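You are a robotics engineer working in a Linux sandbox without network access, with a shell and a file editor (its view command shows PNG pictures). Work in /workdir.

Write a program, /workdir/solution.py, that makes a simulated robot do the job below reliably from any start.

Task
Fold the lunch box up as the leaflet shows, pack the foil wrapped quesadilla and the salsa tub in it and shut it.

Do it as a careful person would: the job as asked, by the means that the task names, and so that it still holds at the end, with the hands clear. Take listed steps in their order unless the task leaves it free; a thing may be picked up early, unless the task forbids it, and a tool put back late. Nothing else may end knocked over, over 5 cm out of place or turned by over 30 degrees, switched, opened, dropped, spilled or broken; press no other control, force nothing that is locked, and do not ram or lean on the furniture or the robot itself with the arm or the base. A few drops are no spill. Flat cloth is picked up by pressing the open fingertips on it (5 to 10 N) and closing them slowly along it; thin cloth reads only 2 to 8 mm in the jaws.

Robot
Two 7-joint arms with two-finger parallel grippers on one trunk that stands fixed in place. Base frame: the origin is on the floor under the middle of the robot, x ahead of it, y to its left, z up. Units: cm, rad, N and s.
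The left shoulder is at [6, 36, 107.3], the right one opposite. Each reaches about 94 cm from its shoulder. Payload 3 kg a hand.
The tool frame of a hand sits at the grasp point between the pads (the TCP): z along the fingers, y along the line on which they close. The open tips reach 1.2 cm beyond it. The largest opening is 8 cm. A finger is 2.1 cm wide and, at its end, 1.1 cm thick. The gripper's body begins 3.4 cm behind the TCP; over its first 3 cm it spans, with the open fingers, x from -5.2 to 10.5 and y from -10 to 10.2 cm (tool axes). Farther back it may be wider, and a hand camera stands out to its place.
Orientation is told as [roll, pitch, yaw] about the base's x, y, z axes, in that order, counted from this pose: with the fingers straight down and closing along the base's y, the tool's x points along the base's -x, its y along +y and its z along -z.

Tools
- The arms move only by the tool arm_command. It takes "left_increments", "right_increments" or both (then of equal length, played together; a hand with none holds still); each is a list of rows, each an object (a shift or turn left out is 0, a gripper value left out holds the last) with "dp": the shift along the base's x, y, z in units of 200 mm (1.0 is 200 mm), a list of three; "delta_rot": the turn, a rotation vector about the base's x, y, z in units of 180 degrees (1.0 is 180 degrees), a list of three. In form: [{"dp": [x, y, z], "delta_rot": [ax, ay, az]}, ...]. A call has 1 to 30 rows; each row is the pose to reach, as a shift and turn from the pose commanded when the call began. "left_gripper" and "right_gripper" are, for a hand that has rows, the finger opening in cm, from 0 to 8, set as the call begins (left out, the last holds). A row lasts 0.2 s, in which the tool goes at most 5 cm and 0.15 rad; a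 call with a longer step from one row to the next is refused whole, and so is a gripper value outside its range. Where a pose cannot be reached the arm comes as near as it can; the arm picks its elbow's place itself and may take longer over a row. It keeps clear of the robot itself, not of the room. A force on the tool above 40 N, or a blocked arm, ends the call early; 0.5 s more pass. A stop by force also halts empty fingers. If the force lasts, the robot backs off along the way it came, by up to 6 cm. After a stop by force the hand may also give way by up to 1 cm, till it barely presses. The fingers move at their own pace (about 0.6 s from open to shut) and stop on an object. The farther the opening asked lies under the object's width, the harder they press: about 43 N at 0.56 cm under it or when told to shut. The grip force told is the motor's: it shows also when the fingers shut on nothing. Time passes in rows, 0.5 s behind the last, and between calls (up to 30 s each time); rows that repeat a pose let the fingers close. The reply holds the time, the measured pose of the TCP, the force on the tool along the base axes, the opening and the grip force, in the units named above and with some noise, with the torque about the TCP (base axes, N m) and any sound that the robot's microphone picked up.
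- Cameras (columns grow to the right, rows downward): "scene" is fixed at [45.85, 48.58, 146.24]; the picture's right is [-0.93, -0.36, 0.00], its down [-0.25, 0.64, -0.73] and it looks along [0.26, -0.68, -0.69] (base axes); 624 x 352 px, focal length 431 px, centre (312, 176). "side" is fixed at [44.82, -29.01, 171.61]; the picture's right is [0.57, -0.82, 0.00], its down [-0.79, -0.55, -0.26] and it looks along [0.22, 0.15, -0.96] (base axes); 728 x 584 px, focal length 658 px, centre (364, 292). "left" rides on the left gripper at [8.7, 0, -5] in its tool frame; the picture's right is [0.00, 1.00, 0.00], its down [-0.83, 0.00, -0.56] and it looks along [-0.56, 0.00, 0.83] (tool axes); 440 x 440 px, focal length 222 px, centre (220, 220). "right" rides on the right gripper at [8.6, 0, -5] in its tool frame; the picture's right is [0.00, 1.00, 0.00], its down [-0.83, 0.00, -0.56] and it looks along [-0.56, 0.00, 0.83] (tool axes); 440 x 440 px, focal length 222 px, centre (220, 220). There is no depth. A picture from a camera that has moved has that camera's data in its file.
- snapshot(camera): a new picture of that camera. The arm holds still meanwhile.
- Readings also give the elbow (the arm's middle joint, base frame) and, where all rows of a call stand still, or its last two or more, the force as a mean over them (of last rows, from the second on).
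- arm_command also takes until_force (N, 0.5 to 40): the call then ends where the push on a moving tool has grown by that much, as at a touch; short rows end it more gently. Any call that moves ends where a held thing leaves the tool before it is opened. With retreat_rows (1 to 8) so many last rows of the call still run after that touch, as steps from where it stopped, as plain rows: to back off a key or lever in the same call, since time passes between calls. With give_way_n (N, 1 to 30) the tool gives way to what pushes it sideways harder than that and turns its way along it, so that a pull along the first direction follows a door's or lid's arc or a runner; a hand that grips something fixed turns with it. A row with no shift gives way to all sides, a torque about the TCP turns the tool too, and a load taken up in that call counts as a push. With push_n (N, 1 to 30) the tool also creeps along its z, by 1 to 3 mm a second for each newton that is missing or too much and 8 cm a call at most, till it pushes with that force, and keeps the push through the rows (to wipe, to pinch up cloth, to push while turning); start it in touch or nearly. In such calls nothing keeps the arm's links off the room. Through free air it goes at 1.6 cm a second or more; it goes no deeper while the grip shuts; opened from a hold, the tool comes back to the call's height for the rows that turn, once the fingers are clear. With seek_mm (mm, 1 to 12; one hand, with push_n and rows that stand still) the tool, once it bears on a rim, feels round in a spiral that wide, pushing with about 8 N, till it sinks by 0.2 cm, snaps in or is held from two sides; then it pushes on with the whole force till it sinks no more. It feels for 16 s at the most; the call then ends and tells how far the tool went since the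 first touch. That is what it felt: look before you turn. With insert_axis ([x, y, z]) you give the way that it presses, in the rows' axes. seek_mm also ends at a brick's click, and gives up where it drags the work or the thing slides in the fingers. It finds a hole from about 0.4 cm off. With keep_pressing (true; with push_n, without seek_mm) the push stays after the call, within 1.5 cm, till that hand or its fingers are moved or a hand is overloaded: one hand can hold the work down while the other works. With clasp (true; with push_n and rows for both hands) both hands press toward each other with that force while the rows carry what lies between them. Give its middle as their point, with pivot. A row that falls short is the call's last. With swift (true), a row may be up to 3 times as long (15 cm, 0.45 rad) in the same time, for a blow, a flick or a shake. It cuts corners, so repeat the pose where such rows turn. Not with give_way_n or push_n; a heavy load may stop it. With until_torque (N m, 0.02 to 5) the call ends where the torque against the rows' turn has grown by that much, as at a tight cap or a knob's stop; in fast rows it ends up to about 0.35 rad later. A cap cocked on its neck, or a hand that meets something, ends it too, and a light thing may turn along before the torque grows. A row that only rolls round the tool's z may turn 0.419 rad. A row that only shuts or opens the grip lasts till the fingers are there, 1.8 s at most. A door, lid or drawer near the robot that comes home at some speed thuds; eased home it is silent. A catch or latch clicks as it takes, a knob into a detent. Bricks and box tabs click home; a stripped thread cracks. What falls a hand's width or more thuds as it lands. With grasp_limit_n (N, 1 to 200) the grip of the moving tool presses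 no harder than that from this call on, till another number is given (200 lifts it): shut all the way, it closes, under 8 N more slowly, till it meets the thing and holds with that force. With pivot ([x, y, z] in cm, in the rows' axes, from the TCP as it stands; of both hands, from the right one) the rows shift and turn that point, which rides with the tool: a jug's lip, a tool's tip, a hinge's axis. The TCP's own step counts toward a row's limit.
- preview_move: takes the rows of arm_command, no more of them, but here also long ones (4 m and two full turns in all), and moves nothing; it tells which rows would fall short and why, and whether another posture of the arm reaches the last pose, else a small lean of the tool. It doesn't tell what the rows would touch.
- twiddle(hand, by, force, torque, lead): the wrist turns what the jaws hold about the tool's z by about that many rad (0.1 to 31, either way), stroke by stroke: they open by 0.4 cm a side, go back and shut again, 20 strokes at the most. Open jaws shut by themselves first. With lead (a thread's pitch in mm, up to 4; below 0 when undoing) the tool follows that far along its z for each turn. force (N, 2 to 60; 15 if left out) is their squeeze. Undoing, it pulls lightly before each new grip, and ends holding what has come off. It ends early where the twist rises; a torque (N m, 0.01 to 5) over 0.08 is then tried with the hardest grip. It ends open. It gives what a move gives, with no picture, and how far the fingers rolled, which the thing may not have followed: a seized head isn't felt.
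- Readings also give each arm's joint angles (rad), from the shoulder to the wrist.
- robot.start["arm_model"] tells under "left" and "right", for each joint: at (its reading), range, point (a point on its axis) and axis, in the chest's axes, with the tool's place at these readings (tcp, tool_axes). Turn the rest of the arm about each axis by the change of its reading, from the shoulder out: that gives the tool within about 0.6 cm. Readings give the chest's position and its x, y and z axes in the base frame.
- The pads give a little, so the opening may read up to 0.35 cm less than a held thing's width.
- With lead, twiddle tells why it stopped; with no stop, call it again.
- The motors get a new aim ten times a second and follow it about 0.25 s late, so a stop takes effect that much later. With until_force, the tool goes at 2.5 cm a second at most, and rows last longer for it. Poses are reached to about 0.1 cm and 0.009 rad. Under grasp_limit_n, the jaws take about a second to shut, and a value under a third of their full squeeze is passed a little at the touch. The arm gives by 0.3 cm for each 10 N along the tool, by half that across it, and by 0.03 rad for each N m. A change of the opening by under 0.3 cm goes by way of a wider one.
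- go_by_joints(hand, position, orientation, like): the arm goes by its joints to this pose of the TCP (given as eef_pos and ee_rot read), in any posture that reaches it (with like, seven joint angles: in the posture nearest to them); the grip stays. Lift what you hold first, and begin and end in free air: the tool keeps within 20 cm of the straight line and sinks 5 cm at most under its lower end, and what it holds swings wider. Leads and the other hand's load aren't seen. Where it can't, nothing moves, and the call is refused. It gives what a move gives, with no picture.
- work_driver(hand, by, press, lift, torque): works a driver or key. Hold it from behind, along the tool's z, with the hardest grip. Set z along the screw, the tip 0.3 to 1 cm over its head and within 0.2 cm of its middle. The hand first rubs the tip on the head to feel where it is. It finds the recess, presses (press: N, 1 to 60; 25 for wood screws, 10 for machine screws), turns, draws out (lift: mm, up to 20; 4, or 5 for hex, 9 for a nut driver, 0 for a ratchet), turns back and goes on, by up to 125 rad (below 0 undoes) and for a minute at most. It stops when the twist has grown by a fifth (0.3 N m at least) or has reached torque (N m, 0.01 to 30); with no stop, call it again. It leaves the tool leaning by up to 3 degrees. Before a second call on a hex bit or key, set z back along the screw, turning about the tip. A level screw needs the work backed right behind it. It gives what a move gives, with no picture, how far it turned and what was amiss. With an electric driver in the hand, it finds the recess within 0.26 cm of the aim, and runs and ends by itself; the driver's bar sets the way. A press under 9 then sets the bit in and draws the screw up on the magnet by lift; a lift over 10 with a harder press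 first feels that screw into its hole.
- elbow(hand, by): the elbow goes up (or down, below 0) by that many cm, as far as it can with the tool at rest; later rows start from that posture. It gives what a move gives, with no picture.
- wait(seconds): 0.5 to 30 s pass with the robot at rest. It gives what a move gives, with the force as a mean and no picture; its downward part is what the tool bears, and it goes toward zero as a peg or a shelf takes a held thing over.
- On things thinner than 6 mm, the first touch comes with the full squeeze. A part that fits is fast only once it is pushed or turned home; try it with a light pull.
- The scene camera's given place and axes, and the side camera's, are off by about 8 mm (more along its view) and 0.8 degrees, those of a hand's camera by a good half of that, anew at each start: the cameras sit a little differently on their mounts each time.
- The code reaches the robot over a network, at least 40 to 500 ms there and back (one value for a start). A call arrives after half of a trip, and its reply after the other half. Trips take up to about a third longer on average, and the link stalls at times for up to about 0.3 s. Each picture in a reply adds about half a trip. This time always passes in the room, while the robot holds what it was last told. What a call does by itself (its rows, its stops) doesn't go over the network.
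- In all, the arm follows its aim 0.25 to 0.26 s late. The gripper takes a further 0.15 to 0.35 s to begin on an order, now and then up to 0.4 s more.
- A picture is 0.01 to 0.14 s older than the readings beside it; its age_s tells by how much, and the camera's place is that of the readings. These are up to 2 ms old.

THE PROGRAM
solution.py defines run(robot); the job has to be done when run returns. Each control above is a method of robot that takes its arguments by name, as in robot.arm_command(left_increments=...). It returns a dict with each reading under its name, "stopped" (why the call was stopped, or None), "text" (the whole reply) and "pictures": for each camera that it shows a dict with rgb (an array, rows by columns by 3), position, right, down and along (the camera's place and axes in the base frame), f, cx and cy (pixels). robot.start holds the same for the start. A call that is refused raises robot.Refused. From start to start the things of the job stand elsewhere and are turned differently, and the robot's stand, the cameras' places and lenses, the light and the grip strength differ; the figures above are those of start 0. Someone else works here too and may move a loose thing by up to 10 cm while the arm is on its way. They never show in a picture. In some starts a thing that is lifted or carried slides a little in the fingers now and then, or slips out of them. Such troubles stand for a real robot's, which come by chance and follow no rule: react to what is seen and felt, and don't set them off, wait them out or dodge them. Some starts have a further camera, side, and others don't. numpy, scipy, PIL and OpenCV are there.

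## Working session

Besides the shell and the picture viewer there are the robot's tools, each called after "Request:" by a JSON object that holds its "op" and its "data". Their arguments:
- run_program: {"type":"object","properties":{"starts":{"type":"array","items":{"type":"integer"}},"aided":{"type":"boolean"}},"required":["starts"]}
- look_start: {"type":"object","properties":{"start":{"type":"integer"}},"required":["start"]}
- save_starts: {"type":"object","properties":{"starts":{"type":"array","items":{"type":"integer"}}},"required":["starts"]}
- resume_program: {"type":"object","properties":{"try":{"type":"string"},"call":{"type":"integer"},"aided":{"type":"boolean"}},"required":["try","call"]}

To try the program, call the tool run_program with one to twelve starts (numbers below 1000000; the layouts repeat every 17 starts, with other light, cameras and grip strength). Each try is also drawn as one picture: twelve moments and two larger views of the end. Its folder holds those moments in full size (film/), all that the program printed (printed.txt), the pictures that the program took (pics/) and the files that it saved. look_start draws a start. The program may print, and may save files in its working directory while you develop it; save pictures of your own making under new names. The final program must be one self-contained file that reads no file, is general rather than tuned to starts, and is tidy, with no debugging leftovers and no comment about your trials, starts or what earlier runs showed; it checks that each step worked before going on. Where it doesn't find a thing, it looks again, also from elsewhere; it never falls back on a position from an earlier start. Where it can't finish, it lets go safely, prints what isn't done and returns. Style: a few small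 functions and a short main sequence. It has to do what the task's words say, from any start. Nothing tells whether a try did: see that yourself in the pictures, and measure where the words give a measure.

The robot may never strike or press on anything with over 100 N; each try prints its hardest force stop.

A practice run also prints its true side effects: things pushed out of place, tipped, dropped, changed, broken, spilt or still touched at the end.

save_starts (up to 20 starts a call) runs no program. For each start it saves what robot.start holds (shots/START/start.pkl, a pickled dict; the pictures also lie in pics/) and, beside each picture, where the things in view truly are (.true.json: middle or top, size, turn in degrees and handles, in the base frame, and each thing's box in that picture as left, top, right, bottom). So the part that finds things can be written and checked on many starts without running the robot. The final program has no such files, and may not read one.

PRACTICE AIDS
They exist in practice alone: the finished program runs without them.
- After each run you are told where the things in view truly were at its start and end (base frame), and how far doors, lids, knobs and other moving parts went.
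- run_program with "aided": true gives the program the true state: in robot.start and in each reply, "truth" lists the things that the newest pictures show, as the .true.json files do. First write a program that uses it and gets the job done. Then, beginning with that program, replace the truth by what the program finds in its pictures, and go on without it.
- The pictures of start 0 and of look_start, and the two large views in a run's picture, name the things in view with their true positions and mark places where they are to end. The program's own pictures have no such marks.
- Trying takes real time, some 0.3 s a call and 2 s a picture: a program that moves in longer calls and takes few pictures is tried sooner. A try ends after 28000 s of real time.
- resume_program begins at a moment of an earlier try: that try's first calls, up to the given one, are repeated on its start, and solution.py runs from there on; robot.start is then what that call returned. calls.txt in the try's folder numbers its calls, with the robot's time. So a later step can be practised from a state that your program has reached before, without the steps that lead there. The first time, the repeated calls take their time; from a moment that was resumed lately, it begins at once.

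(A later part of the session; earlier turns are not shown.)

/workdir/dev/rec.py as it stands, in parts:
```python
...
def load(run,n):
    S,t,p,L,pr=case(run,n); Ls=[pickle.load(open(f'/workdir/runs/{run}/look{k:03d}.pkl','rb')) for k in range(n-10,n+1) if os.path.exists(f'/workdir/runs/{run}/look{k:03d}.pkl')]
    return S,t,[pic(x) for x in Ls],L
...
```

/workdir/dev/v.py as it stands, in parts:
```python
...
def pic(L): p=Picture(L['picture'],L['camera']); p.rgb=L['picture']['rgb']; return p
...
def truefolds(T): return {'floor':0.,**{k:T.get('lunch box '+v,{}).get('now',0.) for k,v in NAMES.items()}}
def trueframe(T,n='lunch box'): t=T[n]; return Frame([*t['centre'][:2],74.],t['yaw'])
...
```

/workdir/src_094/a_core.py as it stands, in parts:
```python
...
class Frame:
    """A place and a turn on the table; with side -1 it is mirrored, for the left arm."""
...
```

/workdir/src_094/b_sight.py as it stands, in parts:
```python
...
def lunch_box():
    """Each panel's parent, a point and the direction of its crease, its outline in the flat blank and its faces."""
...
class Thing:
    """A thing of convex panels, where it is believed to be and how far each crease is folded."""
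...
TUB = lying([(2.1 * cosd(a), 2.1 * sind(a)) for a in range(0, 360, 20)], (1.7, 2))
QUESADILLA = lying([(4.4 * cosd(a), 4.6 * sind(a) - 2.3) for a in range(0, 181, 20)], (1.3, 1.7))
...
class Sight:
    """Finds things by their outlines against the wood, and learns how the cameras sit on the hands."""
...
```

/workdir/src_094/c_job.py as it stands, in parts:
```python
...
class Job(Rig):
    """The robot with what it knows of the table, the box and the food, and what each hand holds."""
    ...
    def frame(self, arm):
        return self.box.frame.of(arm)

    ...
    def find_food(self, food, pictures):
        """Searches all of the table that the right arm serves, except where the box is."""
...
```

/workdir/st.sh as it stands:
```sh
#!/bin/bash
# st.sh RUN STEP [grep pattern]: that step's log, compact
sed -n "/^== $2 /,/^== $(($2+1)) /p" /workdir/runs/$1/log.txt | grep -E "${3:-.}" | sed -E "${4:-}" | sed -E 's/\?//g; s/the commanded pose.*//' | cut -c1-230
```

```bash
cd /workdir; ./st.sh 094_start44 12 | sed -E 's/\| BW.*@/| @/' | grep -vE "survey|clear_hands" | head -44 | cut -c1-200; echo;  ./st.sh 094_start48 13 | sed -E 's/\| BW.*@/| @/' | head -8 | cut -c1-200;  ./st.sh 094_start48 2 | sed -E 's/\| BW.*@/| @/' | tail -12 | cut -c1-200
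```

```text
== 12 pack t 586.8
[348] pack:3 l[8.7 -5.8 24.5] F[0.2 0.5 0.3] g2.46 | @48.1,-5.1,-90 Q[48.8, -44.0, 74.8]-19 T[57.4, -40.6, 75.0]97
[349] pack:3 l[17.5 2.1 24.2] F[0.0 0.0 1.0] g2.46 | @48.1,-5.1,-90 Q[48.8, -44.0, 74.8]-19 T[57.4, -40.6, 75.0]97
[350] pick:13 r[14.9 1.9 24.2] F[-0.2 -0.2 0.1] g7.37 | @48.1,-5.1,-90 Q[48.8, -44.0, 74.8]-19 T[57.4, -40.6, 75.0]97
[351] pick:13 r[35.1 0.2 14.0] F[0.6 0.1 0.8] g7.37 | @48.1,-5.1,-90 Q[48.8, -44.0, 74.8]-19 T[57.4, -40.6, 75.0]97
[352] pick:13 r[34.9 0.3 11.2] F[-0.3 0.0 0.1] g7.37 | @48.1,-5.1,-90 Q[48.8, -44.0, 74.8]-19 T[57.4, -40.6, 75.0]97
[353] pick:14 | @48.1,-5.1,-90 Q[48.8, -44.0, 74.8]-19 T[57.4, -40.6, 75.0]97
   FAILED pick:14 the quesadilla is not in sight
   FIT recover lunch box True [ 0.06 -0.04  0.  ] 0 front 89/87 back 87/86 lid 0/0 left side 89/89 right side 90/89
   FIT recover:9 quesadilla q=0.95 err [0.05 0.06 0.  ] -0.0 prior [-0.  0.]
   FIT recover:9 salsa tub q=0.96 err [-0.05  0.03  0.  ] -97.2 prior [-0.17  0.22]
[378] pack:3 l[17.4 1.9 24.2] F[0.7 -0.2 0.0] g7.97 | @48.1,-5.1,-90 Q[48.8, -44.0, 74.8]-19 T[57.4, -40.6, 75.0]97
[379] pick:13 r[23.9 1.9 29.1] F[-0.3 -0.6 -1.3] g7.36 | @48.1,-5.1,-90 Q[48.8, -44.0, 74.8]-19 T[57.4, -40.6, 75.0]97
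[380] pick:13 r[35.1 0.3 14.0] F[0.1 1.3 -0.2] g7.36 | @48.1,-5.1,-90 Q[48.8, -44.0, 74.8]-19 T[57.4, -40.6, 75.0]97
[381] pick:13 r[34.9 0.0 10.8] F[0.6 -0.2 -0.1] g7.36 | @48.1,-5.1,-90 Q[48.8, -44.0, 74.8]-19 T[57.4, -40.6, 75.0]97
[382] pick:14 | @48.1,-5.1,-90 Q[48.8, -44.0, 74.8]-19 T[57.4, -40.6, 75.0]97
   FAILED pick:14 the quesadilla is not in sight
   FIT recover lunch box True [ 0.07 -0.05  0.  ] 0 front 89/87 back 87/86 lid 0/0 left side 89/89 right side 90/89
   FIT recover:9 quesadilla q=0.96 err [0.07 0.06 0.  ] -0.2 prior [-0.  0.]
   FIT recover:9 salsa tub q=0.96 err [-0.05  0.03  0.  ] -96.7 prior [-0.17  0.22]
[406] pack:3 l[17.4 1.9 24.2] F[0.1 -1.4 0.3] g7.97 r[23.9 1.9 29.2] F[0.0 0.1 -0.3] g7.96 | @48.1,-5.1,-90 Q[48.8, -44.0, 74.8]-19 T[57.4, -40.6, 7
[407] pick:13 r[23.9 1.9 29.2] F[-0.2 -0.4 0.2] g7.38 | @48.1,-5.1,-90 Q[48.8, -44.0, 74.8]-19 T[57.4, -40.6, 75.0]97
[408] pick:13 r[35.1 0.2 14.0] F[-0.2 -0.3 -0.4] g7.38 | @48.1,-5.1,-90 Q[48.8, -44.0, 74.8]-19 T[57.4, -40.6, 75.0]97
[409] pick:13 r[35.1 -0.0 10.9] F[-0.4 0.6 -1.3] g7.38 | @48.1,-5.1,-90 Q[48.8, -44.0, 74.8]-19 T[57.4, -40.6, 75.0]97
[410] pick:14 | @48.1,-5.1,-90 Q[48.8, -44.0, 74.8]-19 T[57.4, -40.6, 75.0]97
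   FIT pick:14 quesadilla q=0.83 err [-0.   -0.03  0.  ] 0.8 prior [-0.76 -0.26]
[411] slide:3 r[35.1 -0.0 11.0] F[-0.5 -0.1 -0.1] g0.00 | @48.1,-5.1,-90 Q[48.8, -44.0, 74.8]-19 T[57.4, -40.6, 75.0]97
[412] slide:3 r[39.7 0.7 10.7] F[-0.6 0.2 0.3] g0.00 | @48.1,-5.1,-90 Q[48.8, -44.0, 74.8]-19 T[57.4, -40.6, 75.0]97
[413] slide:3 r[39.7 0.7 4.3] F[0.2 -1.1 -0.3] g0.00 | @48.1,-5.1,-90 Q[48.8, -44.0, 74.8]-19 T[57.4, -40.6, 75.0]97
[414] slide:4 r[39.9 0.7 3.0] F[-0.4 -0.1 0.6] g0.00 | @48.1,-5.1,-90 Q[48.8, -44.0, 74.8]-19 T[57.4, -40.6, 75.0]97
[415] slide:5 r[35.9 0.7 3.0] F[0.5 -0.8 3.1] g0.00 | @48.1,-5.1,-90 Q[48.8, -42.1, 74.8]-19 T[57.4, -40.6, 75.0]97
[416] slide:6 r[35.9 0.7 4.4] F[0.1 -0.1 0.2] g0.00 | @48.1,-5.1,-90 Q[48.8, -42.1, 74.8]-19 T[57.4, -40.6, 75.0]97
[417] slide:7 r[35.7 0.7 10.7] F[-0.4 0.2 -0.1] g0.00 | @48.1,-5.1,-90 Q[48.8, -42.1, 74.8]-19 T[57.4, -40.6, 75.0]97
[418] pick:20 | @48.1,-5.1,-90 Q[48.8, -42.1, 74.8]-19 T[57.4, -40.6, 75.0]97
   FIT pick:20 quesadilla q=0.03 err [-13.9  -12.36   0.  ] 51.2 prior [-12.05 -12.93]
   FIT pick:20 quesadilla q=0.47 err [-13.46  -6.24   0.  ] 109.7 prior [-13.51  -6.24]
   FIT pick:20 quesadilla q=0.85 err [ 0.01 -0.03  0.  ] -0.6 prior [-0.03  0.09]
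[419] pick:13 r[35.8 0.6 14.0] F[0.9 -0.8 0.4] g0.00 | @48.1,-5.1,-90 Q[48.8, -42.1, 74.8]-19 T[57.4, -40.6, 75.0]97
[420] pick:13 r[35.8 0.6 14.0] F[0.5 -0.2 -0.4] g7.37 | @48.1,-5.1,-90 Q[48.8, -42.1, 74.8]-19 T[57.4, -40.6, 75.0]97
[421] pick:13 r[35.3 0.0 14.0] F[0.5 0.3 -0.2] g7.37 | @48.1,-5.1,-90 Q[48.8, -42.1, 74.8]-19 T[57.4, -40.6, 75.0]97
[422] pick:13 r[35.1 0.1 10.9] F[0.1 0.4 0.1] g7.37 | @48.1,-5.1,-90 Q[48.8, -42.1, 74.8]-19 T[57.4, -40.6, 75.0]97
[423] pick:14 | @48.1,-5.1,-90 Q[48.8, -42.1, 74.8]-19 T[57.4, -40.6, 75.0]97
   FAILED pick:14 the quesadilla is not in sight
   FIT recover lunch box True [ 0.07 -0.03  0.  ] 0 front 89/87 back 87/86 lid 1/0 left side 90/89 right side 90/89

== 13 pack t 695.6
[385] pack:3 l[17.5 2.2 24.2] F[0.2 -0.8 -0.3] g2.45 | @48.3,-4.8,-89 Q(2.2,0.7,1.1) T[31.6, -43.1, 75.0]-117
[386] pick:13 l[17.5 2.3 24.2] F[-0.6 0.6 0.4] g2.45 r[22.1 -3.3 13.9] F[0.2 0.5 1.1] g5.07 | @48.3,-4.8,-89 Q(2.2,0.7,1.1) T[31.6, -43.1, 75.0]-117
[387] pick:13 l[17.5 2.3 24.2] F[-0.6 -0.5 -0.4] g2.45 r[22.1 -3.3 14.0] F[0.2 0.3 -0.4] g7.34 | @48.3,-4.8,-89 Q(2.2,0.7,1.1) T[31.6, -43.1, 75.0]-
   FAILED pick:13 the robot refused: it found no way there; nothing moved
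   REFUSED pick:13 the robot refused: it found no way there; nothing moved
[388] clear_hands:7 l[17.5 2.3 24.2] F[0.3 -0.7 -0.3] g4.99 | @48.3,-4.8,-89 Q(2.2,0.7,1.1) T[31.6, -43.1, 75.0]-117
[389] clear_hands:8 l[17.5 2.2 25.1] F[0.6 -0.1 0.0] g4.99 | @48.3,-4.8,-89 Q(2.2,0.7,1.1) T[31.6, -43.1, 75.0]-117
[63] pick:27 r[26.4 -3.1 5.3] F[-0.7 0.3 -0.7] g4.11 |  @46.8,-7.0,-74 Q[50.8, -42.9, 74.8]-1 T[51.1, -33.2, 77.9]-116
[64] lay_down:13 r[30.5 -24.6 5.4] F[-0.6 -0.3 -0.1] g4.11 |  @46.8,-7.0,-74 Q[50.8, -42.9, 74.8]-1 T[31.5, -43.1, 78.0]-116
[65] lay_down:13 r[30.6 -24.6 4.4] F[-0.7 0.1 -0.1] g4.11 |  @46.8,-7.0,-74 Q[50.8, -42.9, 74.8]-1 T[31.6, -43.1, 76.9]-117
[66] put:3 r[30.5 -24.5 2.5] F[-0.1 -0.4 0.3] g4.11 |  @46.8,-7.0,-74 Q[50.8, -42.9, 74.8]-1 T[31.6, -43.1, 75.0]-117
   STOP stopped in row 6 (right hand): the force on the tool changed by as much as was asked; 
   FAILED check:2 stopped in row 6 (right hand): the force on the tool changed by as much as was asked; 
[67] put:5 r[30.5 -24.5 2.5] F[-0.1 -0.2 -0.2] g4.73 |  @46.8,-7.0,-74 Q[50.8, -42.9, 74.8]-1 T[31.6, -43.1, 75.0]-117
[68] put:7 r[30.6 -24.5 6.6] F[-0.2 -0.1 -0.4] g4.73 |  @46.8,-7.0,-74 Q[50.8, -42.9, 74.8]-1 T[31.6, -43.1, 75.0]-117
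[69] lay_down:15 r[30.5 -24.6 12.6] F[-0.2 0.2 0.2] g4.73 |  @46.8,-7.0,-74 Q[50.8, -42.9, 74.8]-1 T[31.6, -43.1, 75.0]-117
[70] set_aside:5 |  @46.8,-7.0,-74 Q[50.8, -42.9, 74.8]-1 T[31.6, -43.1, 75.0]-117
   FIT set_aside:5 salsa tub q=0.86 err [ 0.03 -0.05  0.01] 117.2 prior [0.09 0.05]
== 3 raise_front t 108.1
```

```bash
cd /workdir; cat dev/v.py | head -50; python3 - <<'E'
import pickle, numpy as np
from PIL import Image
ims=[pickle.load(open(f'runs/094_start{s}/look{n}.pkl','rb'))['picture']['rgb'] for s,n in ((44,353),(44,418),(44,423),(43,407))]
Image.fromarray(np.hstack(ims).astype('uint8')).save('/tmp/a.png')
E
```

```text
import pickle, glob, time, sys
from PIL import Image
exec(open('/workdir/src/a_core.py').read()+open('/workdir/src/b_sight.py').read())
np.set_printoptions(precision=2, suppress=True, linewidth=200)
def looks(d): return [pickle.load(open(f,'rb')) for f in sorted(glob.glob(f'/workdir/runs/{d}/look*.pkl'))]
def pic(L): p=Picture(L['picture'],L['camera']); p.rgb=L['picture']['rgb']; return p
NAMES={'front':'front wall','back':'back wall','lid':'lid','tuck':'tuck flap',**{f'{s} {a}':f'{s} {b}' for s in('left','right') for a,b in (('side','outer wall'),('rim','wall top'),('inner','inner wall'),('front ear','front ear'),('back ear','back ear'),('wing','lid wing'))}}
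def truefolds(T): return {'floor':0.,**{k:T.get('lunch box '+v,{}).get('now',0.) for k,v in NAMES.items()}}
def trueframe(T,n='lunch box'): t=T[n]; return Frame([*t['centre'][:2],74.],t['yaw'])
def overlay(S,things,p,k=2,dots=True):
    im=cv2.resize(p.rgb,None,fx=k,fy=k,interpolation=cv2.INTER_CUBIC)
    for t in things:
        C=t.corners(t.frame,t.folds); s,tg,n=S.edges(C,p,3)
        for c in C: cv2.polylines(im,[np.int32(16*((p.pixels(c[1],S.error[p.camera]).clip(-2000,2000)+.5)*k-.5))],True,(0,90,255),1,cv2.LINE_AA,4)
        at=p.pixels(on_edges(C,s),S.error[p.camera]); q=at+s[:,3:]*(tg-(at*s[:,3:]).sum(1))[:,None]
        if dots:
            for x in q: cv2.circle(im,tuple(map(int,((x+.5)*k-.5)*16)),16,(255,0,0),-1,cv2.LINE_AA,4)
    return im
def case(run, n, name='lunc'):
    """sight, thing (prior), picture, look for the fit after call n"""
    pr=pickle.load(open(f'/workdir/runs/{run}/fit{n:03d}_{name}.pkl','rb')); L=pickle.load(open(f'/workdir/runs/{run}/look{n:03d}.pkl','rb'))
    S=Sight(); S.error,S.wood,S.table=pr['error'],pr['wood'],pr['table']
    t=Thing(pr['thing'],{'lunc':lunch_box(),'ques':QUESADILLA,'sals':TUB}[name]); t.frame=Frame(pr['frame'][:3],pr['frame'][3]); t.folds.update(pr['folds'])
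    return S,t,pic(L),L,pr
```

View /tmp/a.png

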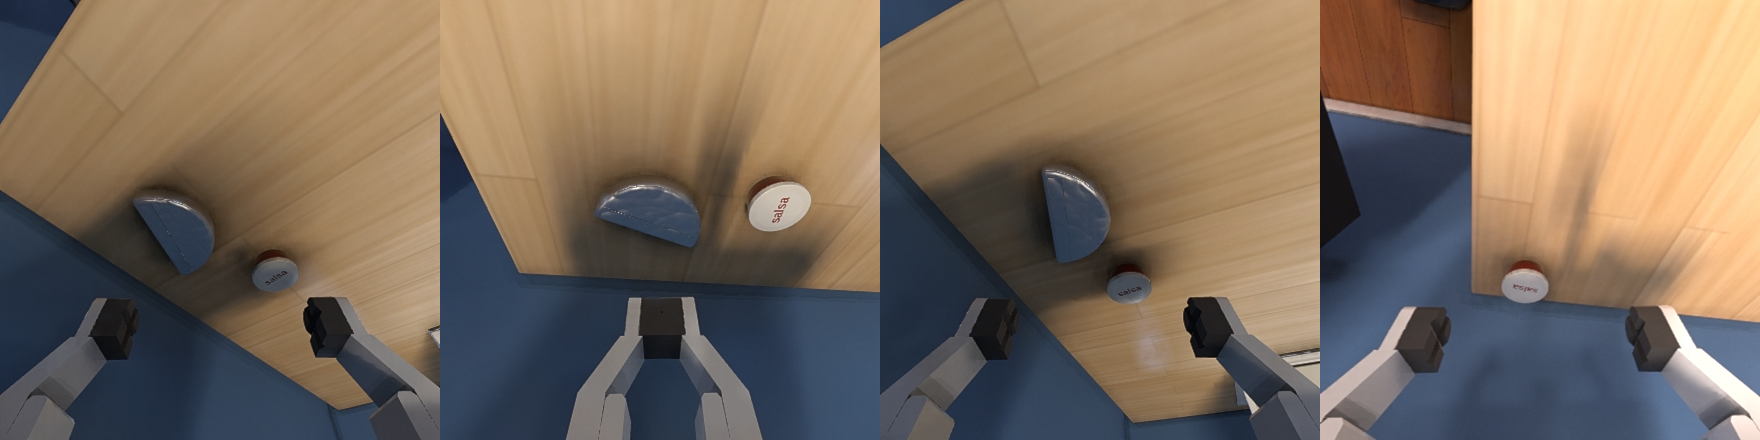

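```bash
cd /workdir; cat > dev/food.py <<'E'
"""offline check of find_food on all close pictures and surveys"""
import sys; sys.path.insert(0,'/workdir/dev')
exec(open('/workdir/dev/v.py').read()); exec(open('/workdir/src/c_job.py').read())
import os
def cases(runs):
    for d in sorted(sum([glob.glob(f'/workdir/runs/{r}_start*') for r in runs],[])):
        if not os.path.exists(d+'/state01.txt'): continue
        st=eval(open(d+'/state01.txt').read()); log=open(d+'/log.txt').read()
        steps=[(int(m[1]),int(m[2])) for m in re.finditer(r'== (\d+) .*\n\[(\d+)\]',log)]
        for f in sorted(glob.glob(d+'/look*.pkl')):
            n=int(f[-7:-4]); L=pickle.load(open(f,'rb'))
            if not L['where'].startswith(('pick','set_aside')): continue
            s=max([a for a,b in steps if b<=n],default=0)
            if s in (1,2,12,13): yield d,n,s,st,L
def make(st,L,s):
    job=Job.__new__(Job); S=job.sight=Sight(); S.error={k:np.array(v) for k,v in st['error'].items()}; S.wood,S.table=st['wood'],st['table']
    job.box=Thing('lunch box',lunch_box(),trueframe(L['truth'])); job.box.folds=truefolds(L['truth'])
    job.quesadilla,job.tub=job.food=Thing('quesadilla',QUESADILLA),Thing('salsa tub',TUB); job.edge,job.right_end=st['edge'],st['right_end']; job.packed=[]
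    return job
if __name__=='__main__':
    bad=tot=0
    for d,n,s,st,L in cases(sys.argv[1].split(',')):
        job=make(st,L,s); k=0 if s in(1,12) else 1; food=job.food[k]; names=('foil wrapped quesadilla','salsa tub'); T=trueframe(L['truth'],names[k])
        for f,nm in zip(job.food,names): f.frame=trueframe(L['truth'],nm)
        food.frame=Frame(T.origin+(3,4,0),T.yaw+20)
        out=[]; s0,f0=job.sight.search,job.sight.fit
        def search(*a,**kw): r=s0(*a,**kw); out.append(f's{r[0]:.2f}@{np.linalg.norm((r[1].origin-T.origin)[:2]):.0f}'); return r
        def fit(*a,**kw): r=f0(*a,**kw); out.append(f'q{r:.2f}'); return r
        job.sight.search,job.sight.fit=search,fit
        try: job.find_food(food,[pic(L)]); e=np.linalg.norm((food.frame.origin-T.origin)[:2])
        except Failed: e=99
        tot+=1; bad+=e>.4
        if e>.4 or len(out)>2 or any(float(o[1:5])<.7 for o in out): print(os.path.basename(d),n,food.name,f'e={e:.2f}',*out)
    print(bad,'bad of',tot)
E
python3 dev/food.py 092,093,094
```

```text
092_start15 25 quesadilla e=0.09 s0.57@0 q0.88
092_start15 38 quesadilla e=0.09 s0.74@13 q0.42 s0.66@0 q0.88
092_start15 355 quesadilla e=0.10 s0.76@13 q0.50 s0.62@0 q0.88
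092_start15 389 salsa tub e=0.07 s0.69@0 q0.86
092_start5 38 quesadilla e=0.11 s0.68@13 q0.51 s0.63@0 q0.85
092_start5 351 quesadilla e=0.09 s0.70@13 q0.54 s0.60@0 q0.85
092_start6 360 quesadilla e=0.19 s0.65@0 q0.83
092_start9 357 quesadilla e=0.25 s0.65@0 q0.88
094_start34 371 quesadilla e=0.04 s0.68@0 q0.88
094_start36 28 quesadilla e=0.12 s0.81@13 q0.34 s0.76@0 q0.88
094_start36 41 quesadilla e=0.13 s0.67@0 q0.83
094_start37 353 quesadilla e=0.07 s0.64@0 q0.88
094_start42 39 quesadilla e=0.06 s0.71@20 q0.28 s0.67@0 q0.88
094_start42 347 quesadilla e=0.07 s0.66@0 q0.88
094_start43 407 salsa tub e=99.00 s0.45@1 s0.43@15 s0.43@13
094_start44 353 quesadilla e=99.00 s0.54@13 s0.53@1 s0.54@6
094_start44 382 quesadilla e=99.00 s0.55@2 s0.53@13 s0.55@5
094_start44 410 quesadilla e=0.03 s0.55@1 q0.83
094_start44 418 quesadilla e=0.03 s0.57@18 q0.03 s0.61@15 q0.47 s0.57@0 q0.85
094_start44 423 quesadilla e=99.00 s0.54@0 s0.53@15 s0.51@11
094_start44 451 quesadilla e=99.00 s0.55@15 s0.61@12 q0.21 s0.55@0
094_start46 410 quesadilla e=0.18 s0.67@1 q0.88
094_start48 27 quesadilla e=0.19 s0.59@0 q0.85
094_start48 52 quesadilla e=0.14 s0.67@0 q0.85
094_start48 370 quesadilla e=0.15 s0.62@0 q0.88
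5 bad of 133
```

```bash
cd /workdir; ./st.sh 094_start41 8 | sed -n '1,75p' | grep -v "^\[.*survey" | sed -E 's/LFE=[0-9]+ //' | cut -c1-215
```

```text
== 8 lock_right_side t 565.5
[277] hold_box:15 l[12.0 -3.6 24.1] F[0.6 -0.2 -0.6] g0.01 r[3.6 -6.0 4.4] F[-0.4 -0.7 4.9] g0.25 | BW=63 FW=79 RBE=82 RFE=88 ROW=45 RWT=3 @54.4,-9.9,-93
[278] hold_box:15 l[15.0 0.8 24.2] F[0.1 1.0 -0.4] g0.01 r[3.5 -6.0 4.4] F[-0.6 -1.8 7.3] g0.25 | BW=63 FW=79 RBE=82 RFE=88 ROW=45 RWT=3 @54.4,-9.9,-93
[279] hold_box:15 r[3.5 -6.0 4.4] F[-0.6 -1.8 7.3] g0.25 | BW=63 FW=79 RBE=82 RFE=88 ROW=45 RWT=3 @54.4,-9.9,-93
   FIT hold_box:15 lunch box q=0.77 err [-0.01  0.12  0.  ] 0.9 prior [0.04 0.24] back 65/63
[280] swing_front:4 r[3.5 -5.3 4.5] F[2.9 -1.0 5.5] g0.25 | BW=63 FW=89 RBE=82 RFE=88 ROW=45 RWT=3 @54.5,-9.9,-93
[281] lock_right_side:11 l[15.0 0.7 24.2] F[0.5 0.2 0.2] g7.97 r[3.5 -5.3 4.5] F[-0.3 1.7 3.0] g0.25 | BW=63 FW=89 RBE=82 RFE=88 ROW=45 RWT=3 @54.5,-9.9,-93
[282] lock_right_side:11 l[14.9 6.8 12.9] F[-0.6 -0.1 2.2] g7.97 r[3.6 -5.3 4.5] F[-0.2 0.8 3.6] g0.25 | BW=64 FW=89 RBE=82 RFE=88 ROW=45 RWT=3 @54.5,-9.8,-93
[283] lock_right_side:11 l[15.0 6.6 8.9] F[-0.5 -1.2 -0.5] g7.97 r[3.6 -5.3 4.5] F[1.2 0.6 4.2] g0.25 | BW=64 FW=89 RBE=82 RFE=88 ROW=45 RWT=3 @54.5,-9.8,-93
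[284] lock_right_side:12 l[9.5 2.2 7.4] F[0.5 1.5 0.1] g7.97 r[3.6 -5.3 4.5] F[-0.3 0.4 4.2] g0.25 | BW=64 FW=89 LLW=2 RBE=82 RFE=88 ROW=45 RWT=2 @54.5,-9.8,-93
[285] lock_right_side:13 l[9.0 1.5 6.9] F[0.3 1.9 -0.7] g7.98 r[3.6 -5.3 4.5] F[-2.1 -0.2 3.3] g0.25 | BW=64 FW=89 LLW=2 RBE=84 RFE=88 ROW=45 RWT=2 @54.4,-9.8,-93
[286] lock_right_side:13 l[8.9 1.6 7.0] F[0.4 0.8 -0.9] g7.98 r[3.6 -5.2 4.5] F[-0.1 -1.4 4.2] g0.25 | BW=64 FW=90 LLW=2 RBE=84 RFE=88 ROW=45 RWT=2 @54.4,-9.8,-93
[287] lock_right_side:14 l[8.8 1.7 5.8] F[0.8 1.5 14.5] g7.95 r[3.5 -5.2 4.5] F[0.2 1.6 3.3] g0.25 | BW=88 FW=91 RBE=83 RFE=88 ROW=45 RWT=2 @54.4,-9.9,-93
[288] release:2 l[8.9 1.7 5.8] F[0.7 3.3 14.6] g7.94 r[3.5 -5.2 4.3] F[-0.7 0.2 0.9] g2.47 | BW=87 FW=93 RBE=83 RFE=88 ROW=45 RWT=2 @54.4,-9.9,-93
[289] release:2 l[8.9 1.7 5.8] F[0.1 4.6 12.7] g7.95 r[3.6 -5.2 11.4] F[1.0 1.1 0.0] g2.47 | BW=87 FW=93 RBE=83 RFE=88 ROW=45 RWT=2 @54.4,-9.9,-93
[290] lock_right_side:17 l[8.9 1.7 5.8] F[2.0 3.9 15.7] g7.94 r[3.7 -5.2 24.6] F[0.7 -0.1 -0.7] g2.47 | BW=86 FW=93 RBE=83 RFE=88 ROW=45 RWT=2 @54.4,-9.9,-93
[291] lock_right_side:17 l[8.9 1.7 5.8] F[1.7 0.9 15.4] g7.95 r[14.9 2.4 24.2] F[-0.8 1.1 -1.0] g2.47 | BW=86 FW=93 RBE=83 RFE=88 ROW=45 RWT=2 @54.4,-9.9,-93
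[292] lock_right_side:17 l[8.9 1.7 5.8] F[1.7 0.9 15.4] g7.95 | BW=86 FW=93 RBE=83 RFE=88 ROW=45 RWT=2 @54.4,-9.9,-93
   FIT lock_right_side:17 lunch box q=0.90 err [-0.17  0.1   0.  ] -0.1 prior [-0.01  0.12] front 94/93 back 87/86 right side 47/45
[293] roll_in:11 l[8.9 1.7 5.8] F[1.1 2.3 16.6] g7.95 r[14.9 2.3 24.2] F[-0.1 -0.4 -0.9] g4.93 | BW=86 FW=93 RBE=83 RFE=88 ROW=45 RWT=2 @54.4,-9.9,-93
[294] roll_in:11 l[8.8 1.7 5.8] F[1.1 1.6 16.0] g7.95 r[21.8 -0.7 11.3] F[-0.4 -0.5 -0.5] g4.93 | BW=86 FW=93 LLW=2 RBE=83 RFE=88 ROW=45 RWT=2 @54.4,-9.9,-93
[295] roll_in:11 l[8.8 1.7 5.8] F[1.0 1.5 15.2] g7.95 r[21.7 -0.7 5.2] F[-0.7 -0.3 0.6] g4.93 | BW=86 FW=93 RBE=83 RFE=88 ROW=45 RWT=2 @54.4,-9.9,-93
[296] roll_in:12 l[8.8 1.8 5.8] F[-0.3 3.1 13.5] g7.95 r[12.2 -0.5 9.1] F[0.7 0.2 0.0] g4.94 | BW=86 FW=93 LLW=2 RBE=89 RFE=89 RIW=3 ROW=87 RWT=5 @54.3,-9.9,-93
[297] roll_in:13 l[8.8 1.8 5.8] F[0.7 0.7 14.7] g7.97 r[7.8 -0.5 4.3] F[-2.0 0.1 2.8] g5.00 | BW=86 FW=92 RBE=90 RFE=90 RIW=66 ROW=90 RWT=68 @54.3,-9.9,-93
[298] roll_in:14 l[8.8 1.8 5.8] F[0.6 1.2 14.2] g7.97 r[7.8 -0.5 3.2] F[-2.1 -0.3 1.7] g4.97 | BW=86 FW=92 RBE=90 RFE=90 RIW=77 ROW=90 RWT=70 @54.3,-9.9,-93
[299] roll_in:16 l[8.8 1.8 5.8] F[0.6 1.4 14.5] g7.97 r[7.8 -0.5 3.1] F[-1.7 -1.3 -0.6] g3.21 | BW=86 FW=92 RBE=89 RFE=89 RIW=87 ROW=88 RWT=71 @54.3,-9.9,-93
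[300] roll_in:16 l[8.8 1.8 5.8] F[0.8 1.2 14.5] g7.97 r[7.8 -0.5 3.1] F[0.3 0.3 -0.7] g1.46 | BW=86 FW=92 LLW=2 RBE=89 RFE=89 RIW=102 ROW=89 RWT=70 @54.3,-9.9,-93
[301] lock_right_side:22 l[8.9 1.7 5.8] F[-2.2 1.9 9.8] g7.97 | BW=86 FW=92 LLW=2 RBE=89 RFE=89 RIW=102 ROW=89 RWT=70 @54.3,-9.9,-93
[302] lock_right_side:22 l[8.9 1.7 5.8] F[0.0 0.8 5.0] g7.97 | BW=86 FW=92 LLW=2 RBE=89 RFE=89 RIW=102 ROW=89 RWT=70 @54.3,-9.9,-93
[303] click_home:2 l[8.9 1.7 5.9] F[-0.6 1.8 4.6] g7.97 r[7.7 -0.5 2.4] F[1.1 0.6 0.9] g1.45 | BW=86 FW=92 LLW=2 RBE=90 RFE=90 RIW=104 ROW=90 RWT=69 @54.3,-9.9,-93
[304] click_home:2 l[8.9 1.7 5.9] F[-1.2 1.0 5.4] g7.97 r[7.9 -0.6 2.2] F[-1.1 0.0 1.0] g1.42 | BW=86 FW=92 LLW=2 RBE=89 RFE=90 RIW=107 ROW=90 RWT=69 @54.3,-9.9,-93
[305] click_home:3 l[8.8 1.7 5.9] F[-0.0 -0.1 5.8] g7.96 r[8.0 -0.6 2.2] F[1.1 0.2 0.8] g0.94 | BW=86 FW=92 LLW=2 RBE=90 RFE=90 RIW=112 ROW=90 RWT=68 @54.3,-9.8,-93
[306] click_home:4 l[8.8 1.7 5.8] F[1.2 1.3 5.5] g7.95 r[8.0 -0.5 1.8] F[5.0 6.4 28.4] g0.97 | BW=86 FW=92 RBE=90 RFE=90 RIW=109 ROW=90 RWT=71 @54.4,-9.8,-92
[307] click_home:5 l[8.8 1.7 5.8] F[1.5 0.1 5.0] g7.95 r[8.0 -0.5 2.2] F[0.6 -0.7 3.1] g2.97 | BW=86 FW=92 RBE=90 RFE=90 RIW=99 ROW=90 RWT=68 @54.4,-9.8,-92
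[308] click_home:7 l[8.9 1.8 5.8] F[0.6 0.4 5.1] g7.96 r[8.0 -0.5 2.1] F[0.1 2.2 5.1] g2.97 | BW=86 FW=92 RBE=89 RFE=89 RIW=97 ROW=89 RWT=70 @54.3,-9.9,-92
[309] click_home:8 l[8.9 1.8 5.8] F[0.6 1.2 5.7] g7.96 r[7.9 -0.6 2.1] F[0.8 -0.1 5.7] g1.39 | BW=86 FW=92 RBE=90 RFE=90 RIW=106 ROW=90 RWT=70 @54.3,-9.9,-92
[310] lock_right_side:28 l[8.8 1.9 5.7] F[0.2 -1.6 14.3] g8.00 r[7.9 -0.6 2.1] F[-0.7 2.1 5.7] g1.39 | BW=86 FW=92 RBE=90 RFE=90 RIW=106 ROW=90 RWT=70 @54.3,-9.9,-92
[311] lock_right_side:22 l[8.9 1.8 5.8] F[-1.1 0.6 4.6] g7.99 r[7.9 -0.6 2.1] F[-0.3 -0.5 5.8] g1.39 | BW=86 FW=92 RBE=90 RFE=90 RIW=106 ROW=90 RWT=70 @54.3,-9.9,-92
[312] lock_right_side:22 l[8.9 1.8 5.9] F[-0.6 -0.7 -0.3] g7.99 r[7.9 -0.6 2.1] F[0.1 -0.7 5.0] g1.39 | BW=86 FW=92 RBE=89 RFE=90 RIW=106 ROW=90 RWT=71 @54.3,-9.9,-92
[313] click_home:2 r[7.9 -0.4 2.2] F[0.2 1.2 3.9] g1.39 | BW=86 FW=82 RBE=89 RFE=90 RIW=107 ROW=90 RWT=69 @53.9,-9.9,-92
[314] click_home:2 l[8.9 2.3 6.0] F[0.8 0.7 0.8] g8.00 r[7.8 -0.5 2.2] F[0.8 -0.2 0.5] g1.42 | BW=86 FW=82 RBE=90 RFE=91 RIW=106 ROW=90 RWT=68 @54.0,-9.9,-91
[315] click_home:3 r[8.0 -0.5 2.2] F[1.0 -0.2 0.4] g0.91 | BW=86 FW=82 LLW=2 RBE=90 RFE=90 RIW=111 ROW=90 RWT=69 @54.2,-9.7,-93
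[316] click_home:4 l[8.8 1.7 6.0] F[1.9 1.5 0.0] g7.97 r[8.0 -0.4 2.2] F[5.0 -10.7 27.9] g0.91 | BW=86 FW=82 LLW=2 RBE=90 RFE=90 RIW=111 ROW=90 RWT=69 @54.2,-9.7,-93
[317] click_home:5 l[8.7 1.7 6.0] F[0.6 -0.1 1.0] g7.98 r[8.0 -0.4 2.2] F[-0.4 -0.9 2.1] g2.97 | BW=87 FW=81 LLW=2 RBE=89 RFE=89 RIW=100 ROW=89 RWT=66 @54.3,-9.7,-93
[318] click_home:7 l[9.2 2.6 6.0] F[0.1 0.6 -0.1] g7.97 r[7.4 -0.6 2.3] F[-0.3 -0.6 4.7] g2.96 | BW=87 FW=80 RBE=89 RFE=89 RIW=97 ROW=89 RWT=63 @53.8,-10.3,-90
[319] click_home:8 l[9.1 2.0 6.0] F[0.6 1.9 0.5] g7.98 r[7.8 -0.5 2.3] F[1.2 -0.5 2.0] g1.52 | BW=87 FW=80 RBE=89 RFE=90 RIW=111 ROW=90 RWT=61 @54.1,-10.1,-92
[320] lock_right_side:28 l[9.0 2.1 5.6] F[-0.2 0.9 15.0] g7.98 r[7.8 -0.6 2.3] F[2.7 0.6 2.7] g1.49 | BW=87 FW=80 RBE=90 RFE=90 RIW=112 ROW=90 RWT=60 @54.1,-10.1,-92
[321] lock_right_side:22 l[8.8 2.6 5.6] F[1.4 3.2 5.8] g7.95 r[7.9 -0.7 2.3] F[1.6 0.2 3.1] g1.41 | BW=87 FW=87 RBE=90 RFE=90 RIW=113 ROW=90 RWT=61 @53.9,-9.9,-90
[322] lock_right_side:22 l[8.8 2.4 5.7] F[1.2 0.5 1.7] g7.96 r[7.8 -0.7 2.3] F[1.3 0.3 2.5] g1.40 | BW=87 FW=83 LLW=3 RBE=90 RFE=90 RIW=113 ROW=90 RWT=62 @53.9,-10.0,-90
[323] click_home:2 l[8.8 2.5 5.8] F[2.7 0.2 1.9] g7.96 r[7.8 -0.6 2.3] F[3.5 -0.2 -2.6] g1.45 | BW=87 FW=83 LLW=3 RBE=90 RFE=90 RIW=112 ROW=90 RWT=62 @53.9,-9.9,-90
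[324] click_home:2 l[8.8 2.4 5.8] F[3.1 -0.1 2.4] g7.96 r[7.7 -0.6 2.3] F[3.3 -1.1 -1.0] g1.45 | BW=87 FW=83 LLW=2 RBE=90 RFE=90 RIW=112 ROW=90 RWT=62 @54.0,-9.9,-90
[325] click_home:3 l[8.8 2.2 5.8] F[4.0 1.5 2.7] g7.96 r[8.0 -0.6 2.3] F[5.1 -2.1 0.5] g0.96 | BW=87 FW=82 LLW=2 RBE=90 RFE=90 RIW=116 ROW=90 RWT=64 @54.1,-9.8,-91
[326] click_home:4 l[8.8 2.4 5.8] F[4.3 3.0 1.9] g7.93 r[7.9 -0.6 2.0] F[7.0 -8.9 27.9] g1.00 | BW=87 FW=82 RBE=90 RFE=90 RIW=110 ROW=90 RWT=70 @54.1,-9.8,-90
[327] click_home:5 l[8.8 2.2 5.8] F[2.1 2.2 2.7] g7.95 r[7.9 -0.5 2.2] F[2.0 -1.4 3.2] g2.98 | BW=87 FW=82 RBE=90 RFE=90 RIW=100 ROW=90 RWT=66 @54.0,-9.9,-91
[328] click_home:7 l[8.8 2.2 5.8] F[2.5 1.7 2.4] g7.96 r[7.6 -0.3 2.2] F[0.7 -0.2 2.1] g2.98 | BW=82 FW=82 RBE=90 RFE=90 RIW=97 ROW=90 RWT=66 @54.0,-9.9,-91
[329] click_home:8 l[8.8 2.3 5.8] F[2.5 0.5 3.5] g7.96 r[7.8 -0.3 2.2] F[3.5 -2.1 2.7] g1.32 | BW=82 FW=82 RBE=90 RFE=91 RIW=108 ROW=90 RWT=67 @53.9,-9.9,-91
[330] lock_right_side:28 l[8.9 2.6 5.3] F[2.1 6.1 13.5] g7.90 r[7.7 -0.3 2.2] F[3.2 -0.1 2.4] g1.46 | BW=82 FW=87 LBE=-3 RBE=90 RFE=90 RIW=107 ROW=90 RWT=67 @53.9,-9.9,-91
[331] lock_right_side:22 l[8.7 2.3 5.7] F[3.1 1.5 2.8] g7.96 r[7.8 -0.3 2.2] F[2.6 0.6 3.0] g1.45 | BW=82 FW=82 RBE=90 RFE=90 RIW=107 ROW=90 RWT=67 @53.9,-9.8,-91
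[332] lock_right_side:22 l[8.8 2.4 6.1] F[0.6 0.2 -0.6] g7.97 r[7.8 -0.2 2.2] F[1.0 -1.6 3.4] g1.42 | BW=82 FW=82 RBE=90 RFE=90 RIW=107 ROW=90 RWT=67 @54.0,-9.8,-92 tilt1
[333] click_home:2 r[7.8 -0.3 2.2] F[0.7 1.2 2.5] g1.44 | BW=82 FW=82 RBE=90 RFE=90 RIW=107 ROW=90 RWT=67 @53.9,-9.9,-93
[334] click_home:2 r[7.8 -0.4 2.2] F[0.7 -0.6 1.4] g1.44 | BW=82 FW=82 RBE=90 RFE=90 RIW=108 ROW=90 RWT=66 @53.9,-9.9,-92
[335] click_home:3 l[8.7 2.2 6.1] F[1.0 0.5 1.1] g7.98 r[8.0 -0.3 2.2] F[0.6 -0.7 0.4] g0.87 | BW=84 FW=82 LLW=2 RBE=90 RFE=90 RIW=112 ROW=90 RWT=68 @54.0,-9.7,-93
[336] click_home:4 l[8.8 2.1 6.2] F[2.2 0.2 0.1] g7.98 r[8.0 -0.3 2.2] F[5.3 -9.8 28.7] g0.87 | BW=84 FW=82 LLW=3 RBE=90 RFE=90 RIW=112 ROW=90 RWT=68 @54.1,-9.7,-93
[337] click_home:5 l[8.7 2.1 6.2] F[0.4 0.4 0.1] g7.97 r[8.0 -0.3 2.2] F[-0.2 -1.8 3.2] g2.97 | BW=84 FW=81 LLW=2 RBE=90 RFE=90 RIW=102 ROW=90 RWT=64 @54.1,-9.7,-93
[338] click_home:7 r[7.2 -0.3 2.3] F[-0.5 -0.0 -0.1] g2.97 | BW=80 FW=79 RBE=89 RFE=89 RIW=98 ROW=88 RWT=59 @53.8,-10.5,-91
[339] click_home:8 l[8.9 2.2 6.2] F[1.5 0.4 0.9] g7.98 r[7.9 -0.3 2.3] F[0.8 -0.4 0.7] g1.06 | BW=82 FW=79 LLW=2 RBE=90 RFE=90 RIW=121 ROW=90 RWT=55 @54.0,-9.8,-93
   STOP stopped in row 2 (right hand): the held thing left the tool; 
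[340] click_home:8 r[7.7 -0.4 2.5] F[0.2 -1.3 -0.5] g1.54 | BW=80 FW=80 LLW=2 RBE=90 RFE=90 RIW=118 ROW=90 RWT=53 @54.1,-9.9,-91 tilt1
[341] lock_right_side:28 l[8.9 2.9 5.2] F[2.1 6.3 12.0] g7.87 | BW=80 FW=87 LBE=-4 RBE=90 RFE=90 RIW=119 ROW=90 RWT=54 @54.0,-9.9,-91 tilt1
[342] lock_right_side:22 l[8.9 3.0 5.4] F[2.9 1.0 4.1] g7.93 | BW=80 FW=86 LBE=-4 RBE=90 RFE=90 RIW=119 ROW=90 RWT=55 @53.8,-9.9,-90 tilt1
[343] lock_right_side:22 l[8.7 2.4 6.0] F[-0.3 0.3 0.2] g7.98 r[7.8 -0.3 2.6] F[0.8 0.3 -0.9] g1.40 | BW=80 FW=80 LLW=2 RBE=90 RFE=90 RIW=118 ROW=90 RWT=55 @54.2,-9.8,-92 tilt1
[344] click_home:2 r[7.8 -0.2 2.4] F[0.7 -0.2 0.4] g1.39 | BW=80 FW=80 LLW=2 RBE=90 RFE=90 RIW=118 ROW=90 RWT=55 @54.0,-9.9,-93
[345] click_home:3 l[8.8 2.4 6.0] F[2.0 0.1 -0.4] g7.98 r[8.0 -0.3 2.3] F[0.5 -1.1 0.0] g0.94 | BW=80 FW=80 LLW=3 RBE=90 RFE=90 RIW=120 ROW=90 RWT=59 @54.1,-9.7,-93
[346] click_home:4 l[8.8 2.3 6.0] F[1.4 0.8 0.5] g7.98 r[8.0 -0.2 1.9] F[5.2 -4.6 26.6] g0.99 | BW=82 FW=82 LLW=2 RBE=90 RFE=90 RIW=111 ROW=90 RWT=68 @54.1,-9.7,-93
[347] click_home:5 l[8.8 2.3 6.0] F[1.0 -0.6 -0.6] g7.98 r[8.0 -0.3 2.2] F[1.3 -0.6 3.6] g3.02 | BW=82 FW=81 LLW=2 RBE=90 RFE=90 RIW=102 ROW=90 RWT=64 @54.2,-9.7,-93
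```

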